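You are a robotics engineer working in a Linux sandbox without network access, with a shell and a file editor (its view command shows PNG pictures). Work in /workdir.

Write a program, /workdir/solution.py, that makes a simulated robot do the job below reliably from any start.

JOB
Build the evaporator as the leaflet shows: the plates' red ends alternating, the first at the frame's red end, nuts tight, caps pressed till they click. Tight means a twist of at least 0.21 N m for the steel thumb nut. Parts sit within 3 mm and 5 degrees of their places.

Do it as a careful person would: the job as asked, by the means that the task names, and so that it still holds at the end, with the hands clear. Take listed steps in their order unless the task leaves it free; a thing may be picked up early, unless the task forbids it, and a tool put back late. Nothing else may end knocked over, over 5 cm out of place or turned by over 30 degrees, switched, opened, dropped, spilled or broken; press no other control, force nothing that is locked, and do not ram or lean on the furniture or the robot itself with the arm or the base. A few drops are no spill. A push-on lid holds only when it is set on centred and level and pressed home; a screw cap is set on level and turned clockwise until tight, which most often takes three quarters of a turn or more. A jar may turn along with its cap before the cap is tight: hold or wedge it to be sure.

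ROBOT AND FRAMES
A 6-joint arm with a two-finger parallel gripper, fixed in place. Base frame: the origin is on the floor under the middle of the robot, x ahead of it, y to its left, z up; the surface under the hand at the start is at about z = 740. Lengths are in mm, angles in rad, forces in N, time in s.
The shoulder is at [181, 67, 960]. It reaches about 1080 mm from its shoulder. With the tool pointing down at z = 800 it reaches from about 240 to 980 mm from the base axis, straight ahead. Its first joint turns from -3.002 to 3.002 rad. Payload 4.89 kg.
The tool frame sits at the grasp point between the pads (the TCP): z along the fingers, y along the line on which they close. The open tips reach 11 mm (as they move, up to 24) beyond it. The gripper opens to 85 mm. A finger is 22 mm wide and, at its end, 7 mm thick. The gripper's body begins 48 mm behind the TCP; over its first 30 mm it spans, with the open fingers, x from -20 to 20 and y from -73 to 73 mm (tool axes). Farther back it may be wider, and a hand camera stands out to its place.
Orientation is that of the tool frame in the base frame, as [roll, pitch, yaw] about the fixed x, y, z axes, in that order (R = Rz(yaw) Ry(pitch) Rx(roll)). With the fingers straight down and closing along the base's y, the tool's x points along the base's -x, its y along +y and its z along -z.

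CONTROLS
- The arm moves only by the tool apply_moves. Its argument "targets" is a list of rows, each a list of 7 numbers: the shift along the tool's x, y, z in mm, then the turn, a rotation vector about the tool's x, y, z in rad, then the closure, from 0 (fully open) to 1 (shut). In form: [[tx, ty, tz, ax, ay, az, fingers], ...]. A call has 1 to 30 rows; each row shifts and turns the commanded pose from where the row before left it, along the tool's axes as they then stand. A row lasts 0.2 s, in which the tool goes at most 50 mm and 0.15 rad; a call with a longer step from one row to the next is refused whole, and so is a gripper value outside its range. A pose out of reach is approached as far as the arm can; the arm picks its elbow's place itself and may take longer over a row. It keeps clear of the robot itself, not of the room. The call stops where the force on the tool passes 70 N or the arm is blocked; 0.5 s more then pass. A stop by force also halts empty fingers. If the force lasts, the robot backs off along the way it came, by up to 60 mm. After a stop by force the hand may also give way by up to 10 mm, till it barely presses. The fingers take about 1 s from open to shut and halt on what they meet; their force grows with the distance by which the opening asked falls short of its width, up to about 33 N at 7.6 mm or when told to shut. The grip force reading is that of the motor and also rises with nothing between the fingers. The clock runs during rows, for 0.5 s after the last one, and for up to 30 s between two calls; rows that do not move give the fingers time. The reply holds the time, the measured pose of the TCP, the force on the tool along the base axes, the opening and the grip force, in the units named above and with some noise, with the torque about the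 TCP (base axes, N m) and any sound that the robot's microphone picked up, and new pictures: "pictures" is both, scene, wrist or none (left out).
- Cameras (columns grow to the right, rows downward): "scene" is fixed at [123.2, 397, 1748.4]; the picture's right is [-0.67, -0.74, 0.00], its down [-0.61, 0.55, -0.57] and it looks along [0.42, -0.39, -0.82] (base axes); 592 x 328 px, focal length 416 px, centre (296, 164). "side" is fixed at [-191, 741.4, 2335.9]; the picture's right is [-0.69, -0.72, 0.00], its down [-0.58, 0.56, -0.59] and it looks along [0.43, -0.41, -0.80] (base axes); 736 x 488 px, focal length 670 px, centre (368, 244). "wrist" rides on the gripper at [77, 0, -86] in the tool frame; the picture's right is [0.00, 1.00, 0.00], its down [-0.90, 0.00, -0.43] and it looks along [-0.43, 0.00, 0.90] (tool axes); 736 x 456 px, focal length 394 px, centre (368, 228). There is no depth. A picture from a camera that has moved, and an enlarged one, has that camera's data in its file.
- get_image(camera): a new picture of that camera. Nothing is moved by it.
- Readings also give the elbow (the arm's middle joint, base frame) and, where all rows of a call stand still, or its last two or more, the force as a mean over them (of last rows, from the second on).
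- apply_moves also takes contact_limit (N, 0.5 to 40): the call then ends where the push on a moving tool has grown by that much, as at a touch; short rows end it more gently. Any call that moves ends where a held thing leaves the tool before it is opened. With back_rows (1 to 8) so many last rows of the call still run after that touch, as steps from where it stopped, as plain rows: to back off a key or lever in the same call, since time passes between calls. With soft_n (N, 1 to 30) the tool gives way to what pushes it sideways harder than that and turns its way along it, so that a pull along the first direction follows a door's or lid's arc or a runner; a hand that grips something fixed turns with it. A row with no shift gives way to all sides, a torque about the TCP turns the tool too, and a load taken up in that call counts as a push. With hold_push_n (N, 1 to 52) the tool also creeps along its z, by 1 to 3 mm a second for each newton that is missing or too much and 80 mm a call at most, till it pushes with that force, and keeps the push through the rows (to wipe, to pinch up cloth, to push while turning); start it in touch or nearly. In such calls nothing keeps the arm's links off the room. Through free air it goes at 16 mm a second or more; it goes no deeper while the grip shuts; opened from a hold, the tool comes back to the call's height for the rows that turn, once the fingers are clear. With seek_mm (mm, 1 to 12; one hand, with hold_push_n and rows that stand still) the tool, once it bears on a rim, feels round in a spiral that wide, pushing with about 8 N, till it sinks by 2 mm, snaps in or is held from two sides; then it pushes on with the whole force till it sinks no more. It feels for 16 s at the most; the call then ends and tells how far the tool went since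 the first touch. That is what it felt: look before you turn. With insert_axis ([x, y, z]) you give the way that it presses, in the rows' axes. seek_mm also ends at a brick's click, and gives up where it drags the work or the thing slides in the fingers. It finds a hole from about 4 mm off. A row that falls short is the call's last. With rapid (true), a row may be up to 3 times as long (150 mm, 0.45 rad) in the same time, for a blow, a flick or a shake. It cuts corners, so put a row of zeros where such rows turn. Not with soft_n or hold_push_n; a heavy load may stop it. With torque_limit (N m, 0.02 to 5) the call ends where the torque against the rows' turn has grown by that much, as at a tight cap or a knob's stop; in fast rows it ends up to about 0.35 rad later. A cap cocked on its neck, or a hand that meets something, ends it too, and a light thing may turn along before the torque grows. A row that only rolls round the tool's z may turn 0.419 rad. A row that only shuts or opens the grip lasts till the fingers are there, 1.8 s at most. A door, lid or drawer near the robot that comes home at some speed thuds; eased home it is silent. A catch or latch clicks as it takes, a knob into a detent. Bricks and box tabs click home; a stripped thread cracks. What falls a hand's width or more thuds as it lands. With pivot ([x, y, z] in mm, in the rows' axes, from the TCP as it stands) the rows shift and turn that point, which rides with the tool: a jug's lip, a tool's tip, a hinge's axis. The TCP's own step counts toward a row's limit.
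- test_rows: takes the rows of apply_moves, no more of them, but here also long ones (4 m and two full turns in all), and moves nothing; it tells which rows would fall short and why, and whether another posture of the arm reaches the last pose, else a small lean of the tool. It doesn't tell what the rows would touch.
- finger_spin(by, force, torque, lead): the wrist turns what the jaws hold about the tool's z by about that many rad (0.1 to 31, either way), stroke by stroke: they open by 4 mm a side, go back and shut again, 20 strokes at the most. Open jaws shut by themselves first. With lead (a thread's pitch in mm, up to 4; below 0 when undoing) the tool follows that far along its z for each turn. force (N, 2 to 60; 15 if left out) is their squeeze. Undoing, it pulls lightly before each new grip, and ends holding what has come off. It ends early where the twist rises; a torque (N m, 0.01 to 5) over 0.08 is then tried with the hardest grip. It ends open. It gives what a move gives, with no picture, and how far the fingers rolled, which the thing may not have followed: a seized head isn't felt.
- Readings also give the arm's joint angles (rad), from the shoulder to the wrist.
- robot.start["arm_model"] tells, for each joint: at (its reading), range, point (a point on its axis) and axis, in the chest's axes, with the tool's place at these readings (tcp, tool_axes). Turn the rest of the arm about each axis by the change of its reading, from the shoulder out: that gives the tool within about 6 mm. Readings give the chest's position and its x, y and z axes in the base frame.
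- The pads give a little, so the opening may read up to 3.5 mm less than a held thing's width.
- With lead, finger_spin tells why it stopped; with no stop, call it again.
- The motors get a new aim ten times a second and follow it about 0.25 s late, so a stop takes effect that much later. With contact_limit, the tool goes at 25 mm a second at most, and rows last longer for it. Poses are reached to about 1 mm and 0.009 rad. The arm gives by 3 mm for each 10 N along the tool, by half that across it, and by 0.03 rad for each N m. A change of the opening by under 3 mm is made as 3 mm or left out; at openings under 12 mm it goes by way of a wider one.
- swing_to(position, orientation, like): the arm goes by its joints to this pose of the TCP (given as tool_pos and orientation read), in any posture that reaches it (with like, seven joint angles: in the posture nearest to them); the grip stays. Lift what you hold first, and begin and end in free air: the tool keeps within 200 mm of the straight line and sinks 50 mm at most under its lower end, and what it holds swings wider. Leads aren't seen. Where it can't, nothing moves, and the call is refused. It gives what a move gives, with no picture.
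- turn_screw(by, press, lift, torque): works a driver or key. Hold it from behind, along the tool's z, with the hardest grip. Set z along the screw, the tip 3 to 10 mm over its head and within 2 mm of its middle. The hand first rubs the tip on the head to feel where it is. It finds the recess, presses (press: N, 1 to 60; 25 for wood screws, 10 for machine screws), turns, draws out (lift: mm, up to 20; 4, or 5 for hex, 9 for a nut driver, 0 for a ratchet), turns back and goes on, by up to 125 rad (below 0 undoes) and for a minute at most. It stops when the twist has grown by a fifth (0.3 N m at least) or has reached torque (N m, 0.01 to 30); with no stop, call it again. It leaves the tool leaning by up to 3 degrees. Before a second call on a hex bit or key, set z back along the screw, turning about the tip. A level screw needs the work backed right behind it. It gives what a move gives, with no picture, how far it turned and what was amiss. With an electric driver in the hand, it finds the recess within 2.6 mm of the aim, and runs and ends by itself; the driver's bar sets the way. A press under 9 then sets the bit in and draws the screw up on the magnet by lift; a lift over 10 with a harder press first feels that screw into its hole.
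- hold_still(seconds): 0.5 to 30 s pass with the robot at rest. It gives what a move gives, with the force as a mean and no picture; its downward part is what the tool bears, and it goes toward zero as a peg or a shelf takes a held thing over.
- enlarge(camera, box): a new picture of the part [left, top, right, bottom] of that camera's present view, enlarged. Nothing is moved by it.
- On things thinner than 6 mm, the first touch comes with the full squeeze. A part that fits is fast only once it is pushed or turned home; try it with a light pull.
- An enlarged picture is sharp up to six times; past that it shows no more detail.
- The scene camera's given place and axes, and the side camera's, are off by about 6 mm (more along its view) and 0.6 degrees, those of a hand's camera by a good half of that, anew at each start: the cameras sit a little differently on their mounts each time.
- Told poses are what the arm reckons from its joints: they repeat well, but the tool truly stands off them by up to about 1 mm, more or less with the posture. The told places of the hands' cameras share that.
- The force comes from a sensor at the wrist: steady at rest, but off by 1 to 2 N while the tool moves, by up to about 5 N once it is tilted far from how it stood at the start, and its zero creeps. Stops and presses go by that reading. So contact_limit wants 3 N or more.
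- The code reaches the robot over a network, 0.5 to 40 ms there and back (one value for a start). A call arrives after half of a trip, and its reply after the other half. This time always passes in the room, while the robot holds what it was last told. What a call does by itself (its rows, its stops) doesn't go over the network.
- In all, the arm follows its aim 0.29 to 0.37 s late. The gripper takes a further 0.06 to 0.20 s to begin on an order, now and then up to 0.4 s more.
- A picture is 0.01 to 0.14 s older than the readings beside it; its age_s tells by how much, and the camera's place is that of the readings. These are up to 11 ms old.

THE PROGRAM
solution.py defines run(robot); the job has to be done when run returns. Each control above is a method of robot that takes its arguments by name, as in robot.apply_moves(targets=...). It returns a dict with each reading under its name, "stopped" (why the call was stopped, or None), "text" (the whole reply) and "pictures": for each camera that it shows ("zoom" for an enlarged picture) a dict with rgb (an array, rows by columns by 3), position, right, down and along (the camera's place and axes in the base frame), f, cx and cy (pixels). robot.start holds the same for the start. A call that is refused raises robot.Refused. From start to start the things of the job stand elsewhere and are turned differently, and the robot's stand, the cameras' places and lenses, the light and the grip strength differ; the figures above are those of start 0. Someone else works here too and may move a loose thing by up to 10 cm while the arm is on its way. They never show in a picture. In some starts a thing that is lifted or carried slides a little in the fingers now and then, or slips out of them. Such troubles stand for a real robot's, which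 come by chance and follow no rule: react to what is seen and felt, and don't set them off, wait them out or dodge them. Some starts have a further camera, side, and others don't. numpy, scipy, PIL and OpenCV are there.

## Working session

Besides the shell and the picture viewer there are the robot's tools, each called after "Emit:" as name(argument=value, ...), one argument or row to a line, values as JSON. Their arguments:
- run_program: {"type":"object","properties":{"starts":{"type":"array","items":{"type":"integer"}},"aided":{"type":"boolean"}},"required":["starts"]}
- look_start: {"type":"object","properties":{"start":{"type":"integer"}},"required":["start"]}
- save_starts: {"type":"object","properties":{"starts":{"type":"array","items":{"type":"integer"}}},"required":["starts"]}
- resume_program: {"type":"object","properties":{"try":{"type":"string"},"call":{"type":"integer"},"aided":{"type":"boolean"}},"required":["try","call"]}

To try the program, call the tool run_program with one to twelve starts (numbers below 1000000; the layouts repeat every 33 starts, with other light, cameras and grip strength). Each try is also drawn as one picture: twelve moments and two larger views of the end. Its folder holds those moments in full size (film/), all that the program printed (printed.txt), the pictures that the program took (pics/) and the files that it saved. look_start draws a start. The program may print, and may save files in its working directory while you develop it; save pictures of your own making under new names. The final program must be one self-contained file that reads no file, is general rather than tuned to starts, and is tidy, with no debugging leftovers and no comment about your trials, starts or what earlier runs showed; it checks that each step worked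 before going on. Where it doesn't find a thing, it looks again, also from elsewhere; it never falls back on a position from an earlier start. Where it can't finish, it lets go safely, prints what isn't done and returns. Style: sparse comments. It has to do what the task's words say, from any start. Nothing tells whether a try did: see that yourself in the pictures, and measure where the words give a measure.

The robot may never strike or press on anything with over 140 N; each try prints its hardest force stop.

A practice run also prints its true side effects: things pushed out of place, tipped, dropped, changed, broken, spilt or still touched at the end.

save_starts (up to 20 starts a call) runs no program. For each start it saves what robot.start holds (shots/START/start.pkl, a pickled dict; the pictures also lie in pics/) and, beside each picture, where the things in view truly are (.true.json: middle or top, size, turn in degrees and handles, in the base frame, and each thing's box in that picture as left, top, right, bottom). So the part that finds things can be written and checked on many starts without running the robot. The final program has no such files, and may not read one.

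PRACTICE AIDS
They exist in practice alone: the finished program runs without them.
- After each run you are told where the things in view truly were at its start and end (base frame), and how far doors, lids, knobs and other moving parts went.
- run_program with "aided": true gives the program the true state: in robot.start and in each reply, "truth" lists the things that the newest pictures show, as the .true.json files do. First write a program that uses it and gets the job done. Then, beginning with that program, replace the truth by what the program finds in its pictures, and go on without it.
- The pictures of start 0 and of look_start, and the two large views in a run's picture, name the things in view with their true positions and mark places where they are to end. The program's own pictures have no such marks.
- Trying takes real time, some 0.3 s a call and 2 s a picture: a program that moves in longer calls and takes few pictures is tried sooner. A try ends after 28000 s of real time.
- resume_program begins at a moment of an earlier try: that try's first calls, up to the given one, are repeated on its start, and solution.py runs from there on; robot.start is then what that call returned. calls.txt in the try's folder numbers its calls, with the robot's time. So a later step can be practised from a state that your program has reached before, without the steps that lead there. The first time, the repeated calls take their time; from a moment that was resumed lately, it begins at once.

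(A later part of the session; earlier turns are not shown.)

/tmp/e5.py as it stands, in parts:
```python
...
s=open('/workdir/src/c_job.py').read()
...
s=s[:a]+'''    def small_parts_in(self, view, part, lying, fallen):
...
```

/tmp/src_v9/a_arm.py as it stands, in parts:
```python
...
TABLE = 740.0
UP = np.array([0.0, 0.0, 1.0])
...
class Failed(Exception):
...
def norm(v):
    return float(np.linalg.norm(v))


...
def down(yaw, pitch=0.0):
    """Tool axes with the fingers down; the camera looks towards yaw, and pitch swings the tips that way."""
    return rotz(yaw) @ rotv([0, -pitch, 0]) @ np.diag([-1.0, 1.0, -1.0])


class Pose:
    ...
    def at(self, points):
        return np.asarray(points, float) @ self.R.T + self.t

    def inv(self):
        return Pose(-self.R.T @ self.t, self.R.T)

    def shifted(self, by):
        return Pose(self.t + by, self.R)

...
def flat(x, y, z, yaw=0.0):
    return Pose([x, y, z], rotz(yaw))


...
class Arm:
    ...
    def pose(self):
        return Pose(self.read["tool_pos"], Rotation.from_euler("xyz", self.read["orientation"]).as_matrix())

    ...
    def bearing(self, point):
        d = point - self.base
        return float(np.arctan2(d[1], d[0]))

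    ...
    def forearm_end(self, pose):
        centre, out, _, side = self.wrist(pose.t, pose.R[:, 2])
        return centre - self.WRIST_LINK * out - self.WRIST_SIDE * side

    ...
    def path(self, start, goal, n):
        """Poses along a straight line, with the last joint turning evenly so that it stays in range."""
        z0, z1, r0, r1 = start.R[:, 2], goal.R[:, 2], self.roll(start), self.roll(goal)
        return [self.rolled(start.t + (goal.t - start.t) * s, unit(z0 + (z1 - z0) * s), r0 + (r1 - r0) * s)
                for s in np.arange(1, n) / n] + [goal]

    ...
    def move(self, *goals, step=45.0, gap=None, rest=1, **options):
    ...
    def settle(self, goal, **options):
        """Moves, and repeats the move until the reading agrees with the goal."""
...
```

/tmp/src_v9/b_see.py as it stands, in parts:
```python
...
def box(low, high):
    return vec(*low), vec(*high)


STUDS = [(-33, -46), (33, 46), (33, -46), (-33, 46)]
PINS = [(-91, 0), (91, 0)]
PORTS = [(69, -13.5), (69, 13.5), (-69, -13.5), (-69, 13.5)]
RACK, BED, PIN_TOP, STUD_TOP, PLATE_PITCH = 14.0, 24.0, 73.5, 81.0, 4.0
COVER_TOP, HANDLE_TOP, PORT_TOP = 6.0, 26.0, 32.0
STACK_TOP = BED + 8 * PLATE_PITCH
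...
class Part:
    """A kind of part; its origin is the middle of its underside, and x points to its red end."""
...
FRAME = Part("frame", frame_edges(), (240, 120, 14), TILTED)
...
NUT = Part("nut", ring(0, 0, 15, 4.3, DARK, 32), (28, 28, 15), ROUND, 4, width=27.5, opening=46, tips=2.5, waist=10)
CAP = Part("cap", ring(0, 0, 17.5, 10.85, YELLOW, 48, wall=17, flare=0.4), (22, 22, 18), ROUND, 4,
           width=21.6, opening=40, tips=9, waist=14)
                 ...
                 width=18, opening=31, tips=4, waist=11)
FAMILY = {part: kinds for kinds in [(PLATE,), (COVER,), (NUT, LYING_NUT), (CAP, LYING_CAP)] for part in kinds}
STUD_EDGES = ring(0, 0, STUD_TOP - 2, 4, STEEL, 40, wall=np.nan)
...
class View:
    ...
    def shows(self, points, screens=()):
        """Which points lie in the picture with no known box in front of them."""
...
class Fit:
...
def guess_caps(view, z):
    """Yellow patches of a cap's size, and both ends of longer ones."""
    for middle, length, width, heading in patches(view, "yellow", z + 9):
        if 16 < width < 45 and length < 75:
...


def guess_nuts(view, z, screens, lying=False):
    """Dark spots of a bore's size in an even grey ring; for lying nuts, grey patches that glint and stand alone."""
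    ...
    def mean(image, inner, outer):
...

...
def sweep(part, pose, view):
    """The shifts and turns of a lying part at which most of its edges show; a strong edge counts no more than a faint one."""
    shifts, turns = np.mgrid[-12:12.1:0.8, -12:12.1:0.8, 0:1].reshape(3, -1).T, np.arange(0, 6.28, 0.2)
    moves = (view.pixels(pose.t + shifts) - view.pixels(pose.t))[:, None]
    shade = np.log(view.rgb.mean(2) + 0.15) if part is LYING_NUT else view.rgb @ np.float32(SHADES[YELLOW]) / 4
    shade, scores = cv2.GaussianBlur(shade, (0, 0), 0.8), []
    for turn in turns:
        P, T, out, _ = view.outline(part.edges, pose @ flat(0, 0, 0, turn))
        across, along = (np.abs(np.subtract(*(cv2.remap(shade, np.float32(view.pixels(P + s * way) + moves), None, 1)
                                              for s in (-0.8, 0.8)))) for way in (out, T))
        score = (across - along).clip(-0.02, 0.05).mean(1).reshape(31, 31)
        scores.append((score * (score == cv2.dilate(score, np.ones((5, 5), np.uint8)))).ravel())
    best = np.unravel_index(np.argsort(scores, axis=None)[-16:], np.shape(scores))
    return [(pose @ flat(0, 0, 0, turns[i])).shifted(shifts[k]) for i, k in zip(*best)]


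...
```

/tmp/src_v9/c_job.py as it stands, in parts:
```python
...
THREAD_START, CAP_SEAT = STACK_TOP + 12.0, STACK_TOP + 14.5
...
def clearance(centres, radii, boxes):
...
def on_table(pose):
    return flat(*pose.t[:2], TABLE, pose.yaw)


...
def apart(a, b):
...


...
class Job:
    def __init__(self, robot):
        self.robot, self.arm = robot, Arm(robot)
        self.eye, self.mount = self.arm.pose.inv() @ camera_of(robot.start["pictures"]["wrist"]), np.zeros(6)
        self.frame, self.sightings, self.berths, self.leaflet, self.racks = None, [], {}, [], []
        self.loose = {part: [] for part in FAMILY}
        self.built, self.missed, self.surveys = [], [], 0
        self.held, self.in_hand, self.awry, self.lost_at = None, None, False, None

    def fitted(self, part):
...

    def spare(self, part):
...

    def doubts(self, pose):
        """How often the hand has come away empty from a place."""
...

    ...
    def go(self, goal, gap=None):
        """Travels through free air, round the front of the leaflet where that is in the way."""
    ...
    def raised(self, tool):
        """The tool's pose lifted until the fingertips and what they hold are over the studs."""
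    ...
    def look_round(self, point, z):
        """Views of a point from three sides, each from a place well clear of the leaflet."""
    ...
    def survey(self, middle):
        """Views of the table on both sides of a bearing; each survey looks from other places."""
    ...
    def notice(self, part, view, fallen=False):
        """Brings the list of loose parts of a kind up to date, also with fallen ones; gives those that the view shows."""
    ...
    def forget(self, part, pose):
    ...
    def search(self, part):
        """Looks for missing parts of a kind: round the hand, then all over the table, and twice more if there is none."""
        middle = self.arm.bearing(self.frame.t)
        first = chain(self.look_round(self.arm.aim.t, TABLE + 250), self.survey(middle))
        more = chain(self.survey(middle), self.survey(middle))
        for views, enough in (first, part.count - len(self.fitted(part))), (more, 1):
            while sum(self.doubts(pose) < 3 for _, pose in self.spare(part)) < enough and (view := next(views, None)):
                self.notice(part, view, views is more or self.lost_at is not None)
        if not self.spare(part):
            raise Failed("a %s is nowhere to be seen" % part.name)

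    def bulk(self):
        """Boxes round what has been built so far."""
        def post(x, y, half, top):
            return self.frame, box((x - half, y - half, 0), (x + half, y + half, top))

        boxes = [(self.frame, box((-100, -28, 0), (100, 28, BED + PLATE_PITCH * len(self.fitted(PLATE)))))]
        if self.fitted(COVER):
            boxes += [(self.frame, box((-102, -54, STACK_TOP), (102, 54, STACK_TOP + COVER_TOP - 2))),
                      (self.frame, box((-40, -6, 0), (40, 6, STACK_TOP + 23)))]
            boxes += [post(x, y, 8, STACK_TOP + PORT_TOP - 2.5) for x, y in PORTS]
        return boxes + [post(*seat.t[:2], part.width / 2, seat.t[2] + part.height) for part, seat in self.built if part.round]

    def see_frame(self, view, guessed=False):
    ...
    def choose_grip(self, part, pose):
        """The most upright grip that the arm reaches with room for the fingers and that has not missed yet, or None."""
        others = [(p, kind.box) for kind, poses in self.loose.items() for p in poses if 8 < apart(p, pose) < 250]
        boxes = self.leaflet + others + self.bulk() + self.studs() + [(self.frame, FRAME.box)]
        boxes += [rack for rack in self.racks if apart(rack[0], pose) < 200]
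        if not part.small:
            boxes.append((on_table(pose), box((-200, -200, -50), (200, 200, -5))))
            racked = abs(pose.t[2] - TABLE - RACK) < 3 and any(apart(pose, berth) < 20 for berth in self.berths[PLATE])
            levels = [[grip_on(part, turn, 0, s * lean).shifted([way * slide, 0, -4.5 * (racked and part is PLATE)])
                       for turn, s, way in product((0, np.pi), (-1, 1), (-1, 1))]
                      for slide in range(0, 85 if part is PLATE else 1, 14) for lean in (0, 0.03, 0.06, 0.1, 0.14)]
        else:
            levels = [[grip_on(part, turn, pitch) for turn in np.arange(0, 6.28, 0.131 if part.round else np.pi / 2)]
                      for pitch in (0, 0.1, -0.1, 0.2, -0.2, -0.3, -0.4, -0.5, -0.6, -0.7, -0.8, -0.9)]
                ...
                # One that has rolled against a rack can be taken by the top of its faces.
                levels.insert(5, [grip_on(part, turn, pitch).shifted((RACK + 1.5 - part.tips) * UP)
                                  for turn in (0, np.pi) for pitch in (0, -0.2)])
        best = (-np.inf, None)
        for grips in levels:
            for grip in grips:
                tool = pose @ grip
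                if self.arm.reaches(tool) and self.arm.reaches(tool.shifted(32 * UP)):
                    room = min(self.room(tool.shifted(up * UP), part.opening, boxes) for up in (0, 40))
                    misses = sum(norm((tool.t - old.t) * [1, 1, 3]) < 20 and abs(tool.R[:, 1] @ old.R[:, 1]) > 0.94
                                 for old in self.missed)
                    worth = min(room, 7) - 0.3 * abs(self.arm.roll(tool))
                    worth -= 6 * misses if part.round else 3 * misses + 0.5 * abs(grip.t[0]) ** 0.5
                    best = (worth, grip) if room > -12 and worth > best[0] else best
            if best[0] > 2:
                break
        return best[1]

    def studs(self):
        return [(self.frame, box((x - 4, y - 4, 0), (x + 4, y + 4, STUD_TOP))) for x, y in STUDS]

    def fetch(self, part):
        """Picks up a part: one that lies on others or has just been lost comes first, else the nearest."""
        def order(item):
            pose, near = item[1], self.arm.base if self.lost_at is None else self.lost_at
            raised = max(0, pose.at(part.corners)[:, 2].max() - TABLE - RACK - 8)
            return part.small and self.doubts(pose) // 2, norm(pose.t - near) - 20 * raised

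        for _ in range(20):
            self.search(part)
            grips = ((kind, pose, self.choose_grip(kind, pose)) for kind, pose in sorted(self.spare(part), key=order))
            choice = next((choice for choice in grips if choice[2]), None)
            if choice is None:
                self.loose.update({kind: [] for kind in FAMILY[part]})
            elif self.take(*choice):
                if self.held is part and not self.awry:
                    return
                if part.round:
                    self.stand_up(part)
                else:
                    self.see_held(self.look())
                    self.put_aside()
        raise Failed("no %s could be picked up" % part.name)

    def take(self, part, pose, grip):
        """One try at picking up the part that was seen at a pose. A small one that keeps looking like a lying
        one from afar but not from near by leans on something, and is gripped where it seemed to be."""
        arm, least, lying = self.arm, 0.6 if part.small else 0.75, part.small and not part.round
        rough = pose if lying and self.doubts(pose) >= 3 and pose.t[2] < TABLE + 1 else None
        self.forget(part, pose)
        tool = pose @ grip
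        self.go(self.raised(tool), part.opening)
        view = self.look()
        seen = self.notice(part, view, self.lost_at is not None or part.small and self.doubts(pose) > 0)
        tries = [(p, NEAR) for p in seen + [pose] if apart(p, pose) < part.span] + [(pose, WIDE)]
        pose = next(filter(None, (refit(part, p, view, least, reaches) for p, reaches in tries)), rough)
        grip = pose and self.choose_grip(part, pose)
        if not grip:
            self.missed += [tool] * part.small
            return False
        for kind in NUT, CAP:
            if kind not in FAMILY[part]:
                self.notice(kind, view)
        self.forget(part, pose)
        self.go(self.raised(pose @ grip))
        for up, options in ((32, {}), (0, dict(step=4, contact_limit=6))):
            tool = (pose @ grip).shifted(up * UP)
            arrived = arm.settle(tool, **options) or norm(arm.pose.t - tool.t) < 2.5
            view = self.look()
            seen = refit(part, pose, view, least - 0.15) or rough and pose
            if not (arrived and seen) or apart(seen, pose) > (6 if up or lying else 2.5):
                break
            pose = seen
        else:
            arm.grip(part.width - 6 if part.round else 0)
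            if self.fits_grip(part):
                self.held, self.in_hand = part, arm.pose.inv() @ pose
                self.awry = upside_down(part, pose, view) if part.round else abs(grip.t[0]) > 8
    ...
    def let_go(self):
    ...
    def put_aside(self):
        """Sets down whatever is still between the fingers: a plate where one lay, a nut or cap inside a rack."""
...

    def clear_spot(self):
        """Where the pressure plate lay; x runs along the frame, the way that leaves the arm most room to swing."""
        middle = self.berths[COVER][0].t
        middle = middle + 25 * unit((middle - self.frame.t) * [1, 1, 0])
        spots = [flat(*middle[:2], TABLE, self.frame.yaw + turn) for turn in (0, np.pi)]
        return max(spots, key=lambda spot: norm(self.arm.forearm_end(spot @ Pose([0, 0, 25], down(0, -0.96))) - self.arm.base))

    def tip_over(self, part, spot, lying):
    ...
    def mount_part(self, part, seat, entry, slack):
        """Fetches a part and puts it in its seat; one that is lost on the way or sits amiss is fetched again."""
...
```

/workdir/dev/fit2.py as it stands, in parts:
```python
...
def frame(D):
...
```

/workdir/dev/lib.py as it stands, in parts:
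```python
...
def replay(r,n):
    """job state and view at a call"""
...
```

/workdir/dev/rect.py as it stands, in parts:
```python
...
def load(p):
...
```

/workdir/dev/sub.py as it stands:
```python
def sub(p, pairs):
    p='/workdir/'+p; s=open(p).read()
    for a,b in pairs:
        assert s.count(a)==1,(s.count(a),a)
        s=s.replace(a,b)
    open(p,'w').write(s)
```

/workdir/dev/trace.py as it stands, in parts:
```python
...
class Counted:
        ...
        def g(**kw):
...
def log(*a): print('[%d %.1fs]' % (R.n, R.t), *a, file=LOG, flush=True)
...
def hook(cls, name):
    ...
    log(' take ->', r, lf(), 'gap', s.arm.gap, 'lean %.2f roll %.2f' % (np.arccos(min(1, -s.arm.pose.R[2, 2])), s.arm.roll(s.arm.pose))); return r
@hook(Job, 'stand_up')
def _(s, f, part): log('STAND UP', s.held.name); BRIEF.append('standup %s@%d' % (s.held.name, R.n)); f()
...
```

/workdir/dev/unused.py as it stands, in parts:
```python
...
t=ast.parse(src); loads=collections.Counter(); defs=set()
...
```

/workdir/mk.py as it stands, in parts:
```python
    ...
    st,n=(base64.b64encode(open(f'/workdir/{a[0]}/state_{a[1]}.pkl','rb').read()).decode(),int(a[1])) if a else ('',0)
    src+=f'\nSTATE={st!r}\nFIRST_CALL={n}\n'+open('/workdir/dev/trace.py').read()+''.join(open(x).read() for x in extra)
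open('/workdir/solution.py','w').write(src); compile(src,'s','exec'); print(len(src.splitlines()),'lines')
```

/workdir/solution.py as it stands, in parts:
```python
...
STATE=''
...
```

```bash
cd /workdir && cat > dev/hunch2.py <<'EOF'
import sys; sys.path.insert(0,'/workdir/dev')
from lib import *
OUT=pickle.load(open('/workdir/dev/hunch.pkl','rb'))
for r,(p,G,ft,fR,built,loose) in OUT.items():
    F=Pose(ft,fR); print('==',r,p,'in frame',F.inv().at(p).round(),'built',len(built))
    calls=sorted({g[0] for g in G})[:30]
    for z,scr in ((802,False),(740,True),(740,False)):
        P=np.array([q for c,zz,s,cam,g in G if c in calls and zz==z and s==scr for q in g[:8]]).reshape(-1,3)
        if z>741 and len(P):
            posts=F.at([(x,y,62) for x,y in STUDS+PINS+PORTS]); P=P[np.linalg.norm((P[:,None]-posts)[...,:2],axis=2).min(1)>12]
        out=[]
        while len(P) and len(out)<6:
            D=np.linalg.norm(P[:,None]-P,axis=2); i=np.exp(-(D/6)**2).sum(1).argmax(); m=P[D[i]<8].mean(0)
            near=min([(norm((m-t)[:2]),n) for n,t in loose+[(n,F.at(t)) for n,t in built if n in('nut','cap')]]+[(99,'')])
            out.append('%d@(%d,%d)%s%s'%((D[i]<8).sum(),*F.inv().at(m)[:2],'*%.1f'%norm((m-p)[:2]) if norm(m-p)<20 else '',' '+near[1] if near[0]<18 else '')); P=P[D[i]>16]
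        print('  ',z,scr,' | '.join(out))
EOF
python dev/hunch2.py
```

```text
== 035_start52 (724, -120, 740) in frame [304. 134.   0.] built 12
   802 False 3@(99,-49) | 2@(104,52) | 1@(-74,-55) | 1@(-99,-51) | 1@(-56,-52) | 1@(65,-35)
   740 True 17@(302,134)*1.9 | 12@(421,35) | 9@(438,-41) | 6@(299,-25) | 6@(-318,-79) | 5@(-341,59)
   740 False 17@(302,134)*1.9 | 12@(421,35) | 9@(438,-41) | 6@(299,-25) | 6@(-318,-79) | 5@(-341,59)
== 038_start89 (594, -437, 740) in frame [-114.   77.    0.] built 12
   802 False 4@(93,51) | 3@(47,49) nut | 4@(-100,-47) | 2@(-99,43) | 1@(91,-54) | 1@(-47,-49) nut
   740 True 9@(-232,71) | 7@(-116,72)*5.2 | 6@(295,77) | 6@(308,-102) | 7@(-339,70) | 4@(300,6)
   740 False 14@(-117,72)*5.3 | 9@(-232,71) | 6@(295,77) | 5@(309,-103) | 6@(183,68) | 6@(-339,71)
== 037_start76 (597, -419, 802) in frame [-12. -15.  62.] built 12
   802 False 9@(-11,-17)*2.4 lying nut | 6@(101,50) | 3@(90,-56) | 3@(-92,-55) | 3@(-100,47) | 3@(64,52)
   740 True 5@(224,47) | 4@(223,-162) | 4@(223,-67) | 5@(337,50) | 4@(223,-116) | 3@(-94,121)
   740 False 5@(224,47) | 4@(223,-162) | 5@(337,50) | 3@(223,-115) | 3@(-27,118) | 3@(223,-66)
== 037_start68 (418, -549, 802) in frame [-54.  -2.  62.] built 12
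   802 False 12@(-50,-2)*2.7 lying nut | 11@(98,-46) | 4@(-99,-49) | 4@(-99,54) | 2@(-87,13) | 2@(104,-25)
   740 True 7@(-193,-10) | 6@(-188,-51) | 6@(-206,88) | 6@(-211,137) | 5@(-181,-119) | 6@(-290,-136)
   740 False 7@(-193,-10) | 6@(-206,88) | 6@(-211,137) | 5@(-181,-119) | 6@(-290,-136) | 6@(-216,178)
== 035_start71 (552.5, -445.7, 740) in frame [-135.   12.    0.] built 11
   802 False 2@(-97,54) | 2@(91,50) | 1@(87,19) | 1@(-106,4)
   740 True 7@(-132,11)*2.1 | 6@(-495,161) | 5@(-447,-23) | 5@(-383,-23) | 5@(-358,239) nut | 4@(-407,132)
   740 False 11@(-133,11)*1.0 | 6@(-495,161) | 5@(-447,-23) | 5@(-383,-23) | 5@(-358,239) nut | 4@(-407,132)
== 035_start77 (615.8, -432.1, 740) in frame [-131.   13.    0.] built 12
   802 False 4@(-101,52) | 2@(-100,-47) | 1@(98,50) | 1@(101,-46) | 1@(53,54) | 1@(-53,-54)
   740 True 6@(-128,12)*3.1 | 6@(312,33) | 4@(-197,154) | 5@(-454,267) | 4@(-208,-157) | 4@(149,-252)
   740 False 12@(-128,12)*2.8 | 6@(312,33) | 4@(-197,154) | 5@(-454,267) | 4@(-208,-157) | 4@(149,-252)
== 032_start71 (851.5, -406.2, 740) in frame [-344.  229.    0.] built 12
   802 False 
   740 True 7@(-344,227)*1.6 | 4@(-323,128) | 4@(-210,118) | 2@(-297,109) | 2@(-634,101) | 1@(-615,239)
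   740 False 7@(-344,227)*1.6 | 4@(-323,128) | 4@(-210,118) | 2@(-297,109) | 2@(-634,101) | 1@(-615,239)
== 035_start66 (576.5, 190.3, 740) in frame [-299.  -18.    0.] built 10
   802 False 1@(84,48)
   740 True 4@(-303,-17)*4.0 | 3@(-232,-79) | 3@(-222,-40) | 3@(-242,-115) | 3@(-269,94) | 2@(-446,93) nut
   740 False 4@(-303,-17)*4.0 | 3@(-232,-79) | 3@(-222,-40) | 3@(-242,-115) | 3@(-269,94) | 2@(-446,93) nut
```

```bash
cd /workdir && cat dev/x7.py dev/x8.py; grep -h "take pressure" -A3 runs/039_start57/log.txt | head; cat > dev/hunch3.py <<'EOF'
import sys; sys.path.insert(0,'/workdir/dev')
from lib import *
OUT=pickle.load(open('/workdir/dev/hunch.pkl','rb'))
for r,(p,G,ft,fR,built,loose) in OUT.items():
    calls=sorted({g[0] for g in G})[:30]; j,_=replay(r,calls[-1]); F=j.frame
    print('==',r,'in frame',F.inv().at(p).round())
    boxes=j.leaflet+j.racks+j.bulk()+j.studs()+[(F,FRAME.box)]
    for lim in (8,100):
        P=[q for c,zz,s,cam,g in G if c in calls and not s for q in g[:lim]]
        P=[q for q in P if clearance([q+10*UP],0,boxes)>3 and (q[2]<741 or clearance([q*[1,1,0]+743*UP],0,[(F,box((-95,-47,0),(95,47,6)))])<0)]
        P=np.array(P); out=[]
        while len(P) and len(out)<6:
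            D=np.linalg.norm(P[:,None]-P,axis=2); i=np.exp(-(D/6)**2).sum(1).argmax(); m=P[D[i]<8].mean(0)
            near=min([(norm((m-t)[:2]),n) for n,t in loose]+[(99,'')])
            out.append('%d@(%d,%d,%d)c%.0f%s%s'%((D[i]<8).sum(),*F.inv().at(m),clearance([m+10*UP],0,boxes),'*%.1f'%norm((m-p)[:2]) if norm(m-p)<20 else '',' '+near[1] if near[0]<18 else '')); P=P[D[i]>16]
        print('  ',lim,' | '.join(out))
EOF
python dev/hunch3.py
```

```text
LAST_STEP = unpack(Job.__new__(Job), pickle.loads(base64.b64decode(STATE))) + 1

FIRST_CALL = 849
@hook(Job, 'fetch')
def _(s, f, part):
    if not getattr(s, 'once', 0):
        s.once = 1; s.lost_at = s.arm.aim.t; s.loose[CAP] = []
    f()
[220 312.2s]  take pressure plate [ 452.9 -419.2  739.4] y51.4 tilt0.2
[229 321.2s]    held True share 1.00 n 101 firm 24 z 740.4 moved [0.73, -0.0, -0.21] [-0.1 -0.1 -0. ] gap 11.9
[230 323.2s]  take -> True share 1.00 n 101 firm 24 z 740.4 gap 11.9 lean 0.01 roll 1.19
[232 324.5s]    held True share 0.75 n 76 firm 24 z 852.4 moved [0.08, 0.0, 0.9] [0. 0. 0.] gap 11.9
== 035_start52 in frame [304. 134.   0.]
   8 12@(421,35,0)c110 | 13@(304,134,0)c6*1.0 | 9@(438,-41,0)c117 | 5@(298,-25,0)c5 | 4@(274,169,0)c5 | 4@(290,39,0)c5
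   100 14@(304,134,0)c6*1.0 | 12@(421,35,0)c110 | 9@(438,-41,0)c117 | 9@(286,72,0)c6 | 8@(280,105,0)c6 | 9@(274,169,0)c5
== 038_start89 in frame [-114.   77.    0.]
   8 14@(-117,72,0)c13*5.3 | 6@(181,69,0)c7 | 5@(-339,72,0)c6 | 4@(-231,72,0)c4 | 4@(308,-102,0)c4 | 4@(293,80,0)c4
   100 14@(-117,72,0)c13*5.3 | 7@(-339,71,0)c5 | 5@(11,155,0)c5 | 8@(-336,3,0)c9 | 5@(308,-101,0)c5 | 6@(113,159,0)c6
== 037_start76 in frame [-12. -15.  62.]
   8 9@(-11,-17,62)c11*2.4 lying nut | 3@(223,-115,0)c4 | 3@(-27,118,0)c6 | 3@(87,-11,62)c10 | 3@(217,51,0)c11 | 4@(-16,81,0)c22
   100 13@(-97,121,0)c5 | 9@(253,7,0)c6 | 8@(-26,120,0)c5 | 9@(-11,-17,62)c11*2.4 lying nut | 6@(-6,118,0)c6 | 6@(52,116,0)c5
== 037_start68 in frame [-54.  -2.  62.]
   8 12@(-50,-2,62)c10*2.7 lying nut | 7@(-193,-10,0)c4 | 5@(-210,138,0)c5 | 5@(-200,40,0)c4 | 4@(-189,-51,0)c4 | 5@(-214,179,0)c6
   100 12@(-50,-2,62)c10*2.7 lying nut | 10@(280,-53,0)c8 | 8@(-192,-10,0)c5 | 8@(-287,-88,0)c8 | 8@(-186,-51,0)c6 | 7@(-200,40,0)c4
== 035_start71 in frame [-135.   12.    0.]
   8 11@(-133,11,0)c14*1.0 | 6@(-495,161,0)c176 | 5@(-447,-23,0)c108 | 5@(-383,-23,0)c44 | 5@(-358,239,0)c109 nut | 4@(-407,132,0)c85
   100 11@(-133,11,0)c14*1.0 | 6@(-495,161,0)c176 | 5@(-38,136,0)c4 | 5@(-447,-23,0)c108 | 5@(-383,-23,0)c44 | 5@(-358,239,0)c109 nut
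== 035_start77 in frame [-131.   13.    0.]
   8 12@(-128,12,0)c8*2.8 | 5@(-454,267,0)c164 | 3@(-407,213,0)c96 | 3@(-327,155,0)c6 | 3@(311,34,0)c3 | 2@(-590,267,0)c286
   100 12@(-128,12,0)c8*2.8 | 5@(-124,56,0)c4 | 4@(-77,-68,0)c8 | 5@(-454,267,0)c164 | 4@(-155,240,0)c6 | 4@(-117,-67,0)c8
== 032_start71 in frame [-344.  229.    0.]
   8 7@(-344,227,0)c93*1.6 | 2@(-297,109,0)c5 | 2@(-634,101,0)c308 | 1@(-615,239,0)c312 | 1@(-597,329,0)c337 | 1@(-618,221,0)c309
   100 7@(-344,227,0)c93*1.6 | 2@(-439,521,0)c402 | 2@(-297,109,0)c5 | 3@(-371,509,0)c340 | 2@(-634,101,0)c308 | 2@(-329,502,0)c303
== 035_start66 in frame [-299.  -18.    0.]
   8 4@(-303,-17,0)c9*4.0 | 3@(-232,-79,0)c4 | 3@(-269,94,0)c9 | 2@(-446,93,0)c145 nut | 1@(-130,-58,0)c10 | 1@(23,45,62)c5
   100 4@(-303,-17,0)c9*4.0 | 3@(-232,-79,0)c4 | 3@(-269,94,0)c9 | 2@(-446,93,0)c145 nut | 2@(-226,83,0)c9 | 1@(-135,-29,0)c15
```

```bash
cd /workdir && cat > /tmp/e2.py <<'EOF'
import sys; sys.path.insert(0,'/workdir/dev')
from sub import sub
sub('src/b_see.py',[('''FAMILY = {part''','''LEANING = Part("leaning nut or cap", None, (28, 28, 22), None, width=16, opening=44, tips=4, waist=12)
FAMILY = {part'''),
('''    """The shifts and turns of a lying part at which most of its edges show; a strong edge counts no more than a faint one."""''',
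'''    """The shifts and turns of a lying part at which most of its edges show, be they strong or faint."""'''),
])
sub('src/c_job.py',[
('''        self.built, self.missed, self.surveys = [], [], 0''','''        self.built, self.missed, self.probed, self.surveys = [], [], [], 0'''),
('''        middle = self.arm.bearing(self.frame.t)
        first = chain(self.look_round(self.arm.aim.t, TABLE + 250), self.survey(middle))
        more = chain(self.survey(middle), self.survey(middle))
        for views, enough in (first, part.count - len(self.fitted(part))), (more, 1):
            while sum(self.doubts(pose) < 3 for _, pose in self.spare(part)) < enough and (view := next(views, None)):
                self.notice(part, view, views is more or self.lost_at is not None)
        if not self.spare(part):
            raise Failed("a %s is nowhere to be seen" % part.name)
''','''        def found():
            return sum(self.doubts(pose) < 3 for _, pose in self.spare(part))

        middle, seen = self.arm.bearing(self.frame.t), []
        first = chain(self.look_round(self.arm.aim.t, TABLE + 250), self.survey(middle))
        more = chain(self.look_round(self.frame.t, TABLE + 250), self.survey(middle), self.survey(middle))
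        for views, enough in (first, part.count - len(self.fitted(part))), (more, 1):
            while found() < enough and (view := next(views, None)):
                self.notice(part, view, views is more or self.lost_at is not None)
                seen.append(view)
        if part.small and not found() and (spot := self.hunch(part, seen)):
            self.dislodge(part, spot)
        elif not self.spare(part):
            raise Failed("a %s is nowhere to be seen" % part.name)

    def hunch(self, part, views):
        """Where most views show something like a nut or cap, shifted a little away from what it leans on; or None."""
        def room(spot):
            return min(clearance([spot + 12 * UP], 0, fixed), 13)

        def votes(spot):
            return sum(norm(spot - other) < 8 for other in spots) - 3 * sum(norm(spot - old) < 16 for old in self.probed)

        built, fixed, spots = self.bulk() + self.studs(), self.fixtures(), []
        cover = [(self.frame, box((-95, -47, -5), (95, 47, 5)))]
        for view, z in product(views, (TABLE, TABLE + STACK_TOP + COVER_TOP)):
            guesses = guess_caps(view, z) if part is CAP else guess_nuts(view, z, built, lying=True)
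            resting = [pose.t for pose in guesses if z == TABLE or clearance([on_table(pose).t], 0, cover) < 0]
            spots += [spot for spot in resting[:6] if room(spot) > 3 and view.shows(spot + 15 * UP, built)[0]]
        best = max(spots, key=votes, default=None)
        if best is None or votes(best) < 3:
            return None
        best = np.mean([spot for spot in spots if norm(spot - best) < 8], 0)
        self.probed.append(best)
        shifts = np.mgrid[-5:6, -5:6, 0:1].reshape(3, -1).T
        return Pose(best + max(shifts, key=lambda shift: room(best + shift) - 0.3 * norm(shift)))
'''),
('''        return boxes + [post(*seat.t[:2], part.width / 2, seat.t[2] + part.height) for part, seat in self.built if part.round]
''','''        return boxes + [post(*seat.t[:2], p.width / 2, seat.t[2] + p.height) for p, seat in self.built if p.round]

    def studs(self):
        return [(self.frame, box((x - 4, y - 4, 0), (x + 4, y + 4, STUD_TOP))) for x, y in STUDS]

    def fixtures(self):
        return self.leaflet + self.racks + self.bulk() + self.studs() + [(self.frame, FRAME.box)]
'''),
('''    def studs(self):
        return [(self.frame, box((x - 4, y - 4, 0), (x + 4, y + 4, STUD_TOP))) for x, y in STUDS]

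    def fetch(''','''    def fetch('''),
('''        boxes = self.leaflet + others + self.bulk() + self.studs() + [(self.frame, FRAME.box)]
        boxes += [rack for rack in self.racks if apart(rack[0], pose) < 200]
''','''        boxes = others + [thing for thing in self.fixtures() if clearance([pose.t], 0, [thing]) < 400]
        stages = [(0, part.opening), (40, part.opening)] + [(0, part.width)] * (part is LEANING)
'''),
('''                    room = min(self.room(tool.shifted(up * UP), part.opening, boxes) for up in (0, 40))''',
'''                    room = min(self.room(tool.shifted(up * UP), gap, boxes) for up, gap in stages)'''),
('''        """One try at picking up the part that was seen at a pose. A small one that keeps looking like a lying
        one from afar but not from near by leans on something, and is gripped where it seemed to be."""
''','''        """One try at picking up the part that was seen at a pose."""
'''),
('''        rough = pose if lying and self.doubts(pose) >= 3 and pose.t[2] < TABLE + 1 else None
''',''),
('''for p, reaches in tries)), rough)''','''for p, reaches in tries)), None)'''),
('''least - 0.15) or rough and pose''','''least - 0.15)'''),
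('''    def clear_spot(self):''','''    def dislodge(self, part, spot):
        """Takes a nut or cap that leans on something to a rack, unless what the fingers get is heavy or fast."""
        arm, grip = self.arm, self.choose_grip(LEANING, spot)
        if not grip:
            return
        tool = spot @ grip
        self.forget(part, spot)
        self.missed.append(tool)
        self.go(self.raised(tool), LEANING.opening)
        arm.settle(tool.shifted(32 * UP), rest=3)
        empty = arm.read["force"][2]
        if arm.settle(tool, step=4, contact_limit=6) or arm.pose.t[2] - tool.t[2] < 6:
            arm.grip(0)
            arm.move(arm.aim.shifted(4 * UP), step=2, rest=3)
            if abs(arm.read["force"][2] - empty) < 2:
                return self.put_aside()
        self.let_go()

    def clear_spot(self):'''),
('''        spots = [flat(*middle[:2], TABLE, self.frame.yaw + turn) for turn in (0, np.pi)]
        return max(spots, key=lambda spot: norm(self.arm.forearm_end(spot @ Pose([0, 0, 25], down(0, -0.96))) - self.arm.base))''',
'''        spots = [flat(*middle[:2], TABLE, self.frame.yaw + turn) for turn in (0, np.pi)]
        swung = Pose(25 * UP, down(0, -0.96))
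        return max(spots, key=lambda spot: norm(self.arm.forearm_end(spot @ swung) - self.arm.base))'''),
])
EOF
python /tmp/e2.py && python - <<'EOF'
import sys; sys.path.insert(0,'/workdir/dev')
from sub import sub
sub('/workdir/dev/trace.py',[('''@hook(Job, 'stand_up')''','''@hook(Job, 'dislodge')
def _(s, f, part, spot):
    log('DISLODGE', spot.t, 'in frame', s.frame.inv().at(spot.t)); BRIEF.append('dislodge@%d' % R.n); s.arm.verbose = True
    try: f()
    finally: s.arm.verbose = False
@hook(Arm, 'rows')
def _(s, f, *a, **k):
    r = f()
    if getattr(s, 'verbose', 0): log('     at', s.pose.t, 'yaw %.0f' % np.degrees(s.pose.yaw), 'F', s.read['force'], s.read.get('mean force'), 'gap', s.gap)
    return r
@hook(Job, 'stand_up')''')])
EOF
python mk.py && python dev/unused.py; for r in 037_start76 037_start68 035_start52 038_start89 035_start71 035_start77 035_start66 032_start71; do echo "$r $(ls runs/$r | grep state | sed 's/state_//;s/.pkl//' | sort -n | tr '\n' ' ')"; grep -E "DROPPED|SLIPPED|PUT ASIDE|FAILED" runs/$r/log.txt | cut -c1-60 | head -12 | tr '\n' ';'; echo; done
```

```text
1640 lines
['_', '__init__', '__matmul__', 'run']
long lines []
037_start76 0 31 54 78 101 122 147 168 195 219 240 327 351 407 885 926 954 1047 
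[257 347.7s] DROPPED [ 660.7 -200.8  795.6];[260 352.2s] PUT ASIDE at [ 661.4 -200.4  874.4];[347 488.0s] DROPPED [ 610.  -494.5  851.7];[350 491.9s] PUT ASIDE at [ 610.  -494.3  874. ];[367 513.9s] DROPPED [ 568.7 -474.   874.7];[370 517.8s] PUT ASIDE at [ 568.7 -474.   874.7];[883 1552.3s] FAILED no nut could be picked up;[896 1572.8s] DROPPED [ 409.1 -492.1  882.3];[899 1576.9s] PUT ASIDE at [ 409.  -491.8  883. ];[945 1633.7s] DROPPED [ 561.2 -497.9  865.4];[948 1637.8s] PUT ASIDE at [ 561.3 -497.7  874.1];[969 1667.2s] DROPPED [ 676.5 -407.7  882.6];
037_start68 0 31 53 74 120 139 158 177 197 217 257 296 341 440 1150 1197 1257 1947 
[88 128.9s] SLIPPED channel plate gap 3.2 [ 155.8 -598.2  86;[91 132.4s] PUT ASIDE at [ 155.6 -598.2  873.8];[229 325.3s] SLIPPED pressure plate gap 0.0 [ 306.2 -405.4  ;[232 329.0s] PUT ASIDE at [ 306.3 -405.3  874.1];[271 395.8s] DROPPED [ 568.2 -360.   875.3];[274 400.1s] PUT ASIDE at [ 568.2 -360.   875.3];[317 457.3s] DROPPED [ 664.6 -276.9  796.3];[320 462.2s] PUT ASIDE at [ 664.3 -276.8  873.6];[352 506.9s] DROPPED [ 719.4 -267.3  795.5];[355 511.6s] PUT ASIDE at [ 719.2 -266.8  874.2];[367 529.5s] SLIPPED nut gap 21.6 [ 677.8 -305.6  795.7];[370 534.2s] PUT ASIDE at [ 677.8 -305.4  873.7];
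035_start52 0 31 54 77 96 121 142 162 186 209 233 252 342 390 846 902 986 1054 
[248 348.2s] DROPPED [ 590.3 -478.1  851.3];[251 352.2s] PUT ASIDE at [ 590.4 -478.4  873.7];[269 373.5s] DROPPED [ 669.1 -248.2  795.6];[272 378.4s] PUT ASIDE at [ 668.9 -248.   873.9];[386 650.2s] DROPPED [ 640.1 -434.5  851.4];[389 654.7s] PUT ASIDE at [ 640.  -434.2  874.1];[844 1474.9s] FAILED no nut could be picked up;[863 1504.0s] DROPPED [ 644.9 -387.7  883.1];[866 1508.2s] PUT ASIDE at [ 644.9 -387.7  883.1];[914 1577.7s] DROPPED [ 660.8 -403.6  881.7];[917 1581.6s] PUT ASIDE at [ 660.7 -403.6  881.7];[958 1647.1s] PUT ASIDE at [ 688.3 -179.9  874.4];
038_start89 0 31 52 77 96 118 138 159 180 200 227 298 383 456 850 1166 1192 1275 1302 
[468 703.1s] SLIPPED nut gap 21.1 [ 642.  -404.9  804.5];[471 707.4s] PUT ASIDE at [ 641.8 -405.1  873.8];[1202 2005.5s] SLIPPED cap gap 14.8 [ 160.9 -590.4  802.3];[1205 2009.8s] PUT ASIDE at [ 160.9 -590.3  874. ];
035_start71 0 31 50 74 119 142 166 188 209 253 276 359 411 569 603 628 651 743 
[89 127.2s] SLIPPED channel plate gap 17.6 [ 571.3 -274.8  8;[92 130.9s] PUT ASIDE at [ 571.1 -274.7  874. ];[220 313.8s] SLIPPED channel plate gap 39.1 [ 319.9 -747.3  ;[223 317.5s] PUT ASIDE at [ 320.  -747.4  873.8];[301 421.0s] DROPPED [ 550.1 -385.2  875.2];[304 425.3s] PUT ASIDE at [ 550.1 -385.2  875.2];[357 570.4s] FAILED no nut could be picked up;[381 619.2s] DROPPED [ 572.4 -382.6  795.8];[384 623.6s] PUT ASIDE at [ 572.4 -382.7  873.5];[421 682.2s] SLIPPED nut gap 21.1 [ 718.4 -365.8  796. ];[424 687.1s] PUT ASIDE at [ 718.5 -365.6  874.3];[438 709.9s] DROPPED [ 629.9 -427.5  876.1];
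035_start77 0 31 54 77 101 123 146 166 190 209 232 271 330 407 781 860 885 979 
[247 351.3s] DROPPED [ 651.8 -335.5  795.6];[250 356.2s] PUT ASIDE at [ 651.9 -334.7  874.1];[285 408.4s] DROPPED [ 648.1 -375.6  875.8];[288 412.7s] PUT ASIDE at [ 648.1 -375.6  875.8];[374 584.7s] DROPPED [ 502.6 -587.9  878.7];[377 589.0s] PUT ASIDE at [ 502.6 -587.9  878.7];[743 1256.4s] DROPPED [ 551.7 -414.4  880.5];[755 1280.5s] PUT ASIDE at [ 678.9 -315.6  874. ];[800 1346.0s] DROPPED [ 525.9 -621.6  881.5];[803 1349.9s] PUT ASIDE at [ 525.9 -621.6  881.5];[876 1465.5s] DROPPED [ 509.7 -602.5  866.2];[879 1469.6s] PUT ASIDE at [ 509.6 -602.3  873.3];
035_start66 0 31 55 75 100 120 150 172 192 214 240 276 353 450 536 572 698 745 
[251 344.3s] DROPPED [620.9  91.6 796.4];[254 349.0s] PUT ASIDE at [620.7  91.1 874.5];[289 398.6s] DROPPED [636.2  90.8 795.2];[292 403.3s] PUT ASIDE at [636.5  90.8 874.1];[366 514.2s] DROPPED [658.7 105.6 875.5];[369 518.1s] PUT ASIDE at [658.7 105.6 875.5];[462 670.3s] DROPPED [756.9 -60.1 877. ];[465 674.4s] PUT ASIDE at [756.9 -60.1 877. ];[546 807.2s] DROPPED [ 557.2 -347.3  802.4];[549 811.3s] PUT ASIDE at [ 557.1 -346.9  873.6];[615 900.5s] DROPPED [ 703.8 -156.8  882.4];[618 904.4s] PUT ASIDE at [ 703.8 -156.8  882.4];
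032_start71 0 31 53 79 100 128 149 171 192 212 245 307 369 429 558 815 841 863 952 
[445 678.0s] SLIPPED nut gap 0.0 [ 866.3 -402.1  856.7];[448 681.6s] PUT ASIDE at [ 866.4 -402.   873.8];[878 1321.9s] SLIPPED cap gap 0.0 [  79.9 -843.1  864.1];[881 1325.6s] PUT ASIDE at [  80.  -843.2  873.8];Traceback (most recent call last):
  File "<stdin>", line 3, in <module>
  File "/workdir/dev/sub.py", line 2, in sub
    p='/workdir/'+p; s=open(p).read()
                       ~~~~^^^
FileNotFoundError: [Errno 2] No such file or directory: '/workdir//workdir/dev/trace.py'
```

```bash
cd /workdir && python - <<'EOF'
import sys; sys.path.insert(0,'/workdir/dev')
from sub import sub
sub('dev/trace.py',[('''@hook(Job, 'stand_up')''','''@hook(Job, 'dislodge')
def _(s, f, part, spot):
    log('DISLODGE', spot.t, 'in frame', s.frame.inv().at(spot.t)); BRIEF.append('dislodge@%d' % R.n); s.arm.verbose = True
    try: f()
    finally: s.arm.verbose = False
@hook(Arm, 'rows')
def _(s, f, *a, **k):
    r = f()
    if getattr(s, 'verbose', 0): log('     at', s.pose.t, 'yaw %.0f' % np.degrees(s.pose.yaw), 'F', s.read['force'], s.read.get('mean force'), 'gap', s.gap)
    return r
@hook(Job, 'stand_up')''')])
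sub('src/c_job.py',[('''        boxes = others + [thing for thing in self.fixtures() if clearance([pose.t], 0, [thing]) < 400]
''','''        boxes = others + self.fixtures()
''')])
EOF
cat > dev/res.sh <<'EOF'
#!/bin/bash
# res.sh RUN STATE CALL
cd /workdir
cat > /tmp/xr.py <<EOT

FIRST_CALL = $3
Job.add_nut = lambda s, stud: s.mount_part(NUT, flat(*stud, THREAD_START), STUD_TOP, 7)
@hook(Job, 'fetch')
def _(s, f, part):
    if not getattr(s, 'once', 0):
        s.once = 1; s.lost_at = s.arm.aim.t
        for k in FAMILY[part]: s.loose[k] = []
    f()
EOT
python mk.py runs/$1 $2 dev/x7.py /tmp/xr.py
EOF
chmod +x dev/res.sh; dev/res.sh 037_start76 407 407
```

```text
1661 lines
```

Emit:
resume_program(
  try="runs/037_start76",
  call=407,
)

```text
start 76: the program ran to its end; ended at 1212 s after 225 calls; force stops 0; side effects: none; picture: runs/040_start76/film.png
truly, at the start (base frame, mm): evaporator frame middle [600.0, -439.0, 780.0], turned -133.0 degrees; channel plate middle [639.0, -124.0, 756.0], turned -124.0 degrees; channel plate middle [239.0, -492.0, 756.0], turned -135.0 degrees; channel plate middle [706.0, -173.0, 756.0], turned -125.0 degrees; channel plate middle [299.0, -550.0, 756.0], turned -136.0 degrees; channel plate middle [773.0, -222.0, 756.0], turned -124.0 degrees; channel plate middle [359.0, -608.0, 756.0], turned -135.0 degrees; channel plate middle [841.0, -270.0, 756.0], turned -125.0 degrees; channel plate middle [418.0, -665.0, 756.0], turned -136.0 degrees; blue pressure plate middle [448.0, -263.0, 756.0], turned -135.0 degrees; steel thumb nut middle [715.0, 8.0, 748.0], turned -151.0 degrees; steel thumb nut middle [810.0, 26.0, 748.0], turned 119.0 degrees; steel thumb nut middle [892.0, -29.0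, 748.0], turned -172.0 degrees; steel thumb nut middle [1006.0, -123.0, 748.0], turned 107.0 degrees; yellow port cap middle [233.0, -694.0, 749.0], turned -144.0 degrees; yellow port cap middle [124.0, -572.0, 749.0], turned 52.0 degrees
truly, at the end (base frame, mm): evaporator frame middle [600.0, -439.0, 780.0], turned -133.0 degrees; channel plate middle [601.0, -439.0, 770.0], turned 47.0 degrees; channel plate middle [600.0, -439.0, 766.0], turned -134.0 degrees; channel plate middle [601.0, -439.0, 778.0], turned 47.0 degrees; channel plate middle [601.0, -439.0, 774.0], turned -133.0 degrees; channel plate middle [600.0, -438.0, 786.0], turned 47.0 degrees; channel plate middle [600.0, -439.0, 782.0], turned -133.0 degrees; channel plate middle [599.0, -439.0, 794.0], turned 47.0 degrees; channel plate middle [599.0, -439.0, 790.0], turned -133.0 degrees; blue pressure plate middle [600.0, -439.0, 812.0], turned -133.0 degrees; steel thumb nut middle [589.0, -384.0, 816.0], turned -75.0 degrees; steel thumb nut middle [611.0, -495.0, 816.0], turned 75.0 degrees; steel thumb nut middle [596.0, -418.0, 815.0], turned -141.0 degrees; steel thumb nut middle [544.0, -432.0, 816.0], turned 63.0 degrees; yellow port cap middle [233.0, -694.0, 749.0], turned -144.0 degrees; yellow port cap middle [124.0, -572.0, 749.0], turned 52.0 degrees
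Stopped: no nut could be picked up. Not done: nut 4.
632 search nut@407+2 miss nut@417 search nut@417+2 miss nut@421 search nut@421+2 miss nut@425 search nut@425+6 miss lying@433 miss lying@435 search nut@435+11 miss lying@448 search nut@448+23 miss lying@473 search nut@473+11 miss lying@486 miss lying@488 search nut@488+11 miss lying@501 search nut@501+27 miss lying@530 search nut@530+11 miss nut@543 miss lying@545 search nut@545+11 miss lying@558 miss lying@560 search nut@560+23 miss lying@585 search nut@585+21 miss nut@608 search nut@608+6 miss lying@616 search nut@616+11 miss lying@629
```

```bash
cd /workdir && grep -E "take [ln]" runs/040_start76/log.txt | cut -c1-90 | grep -v -- '->' ; python dev/pics.py 040_start76:409,411,417,433
```

```text
[409 584.8s]  take nut [ 590.4 -414.5  802. ] y-0.0 tilt0.0
[419 601.3s]  take nut [ 590.3 -414.7  802. ] y-0.0 tilt0.0
[423 610.6s]  take nut [ 590.4 -414.8  802. ] y-0.0 tilt0.0
[431 634.6s]  take lying nut [ 780.8 -446.5  740. ] y-45.7 tilt0.0
[433 641.4s]  take lying nut [ 431.3 -168.   740. ] y147.1 tilt0.0
[446 675.8s]  take lying nut [ 569.4 -507.5  802. ] y144.0 tilt0.0
[471 756.5s]  take lying nut [ 784.2 -274.4  740. ] y-170.7 tilt0.0
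[484 796.5s]  take lying nut [ 575.5 -516.4  802. ] y-20.8 tilt0.0
[486 803.6s]  take lying nut [ 673.5 -415.8  802. ] y-82.9 tilt0.0
[499 840.2s]  take lying nut [ 667.  -404.5  802. ] y-48.0 tilt0.0
[528 919.5s]  take lying nut [ 570.1 -505.8  802. ] y-88.5 tilt0.0
[541 957.6s]  take nut [ 590.7 -414.6  802. ] y-0.0 tilt0.0
[543 964.6s]  take lying nut [ 667.9 -412.3  802. ] y126.3 tilt0.0
[556 1000.0s]  take lying nut [ 637.7 -434.5  802. ] y146.3 tilt0.0
[558 1006.0s]  take lying nut [ 667.7 -405.4  802. ] y-48.2 tilt0.0
[583 1072.5s]  take lying nut [ 785.1 -274.9  740. ] y-167.8 tilt0.0
[606 1135.6s]  take nut [ 591.2 -414.6  802. ] y-0.0 tilt0.0
[614 1161.1s]  take lying nut [ 538.3 -485.1  802. ] y-136.1 tilt0.0
[627 1197.9s]  take lying nut [ 638.8 -434.4  802. ] y-30.4 tilt0.0
```

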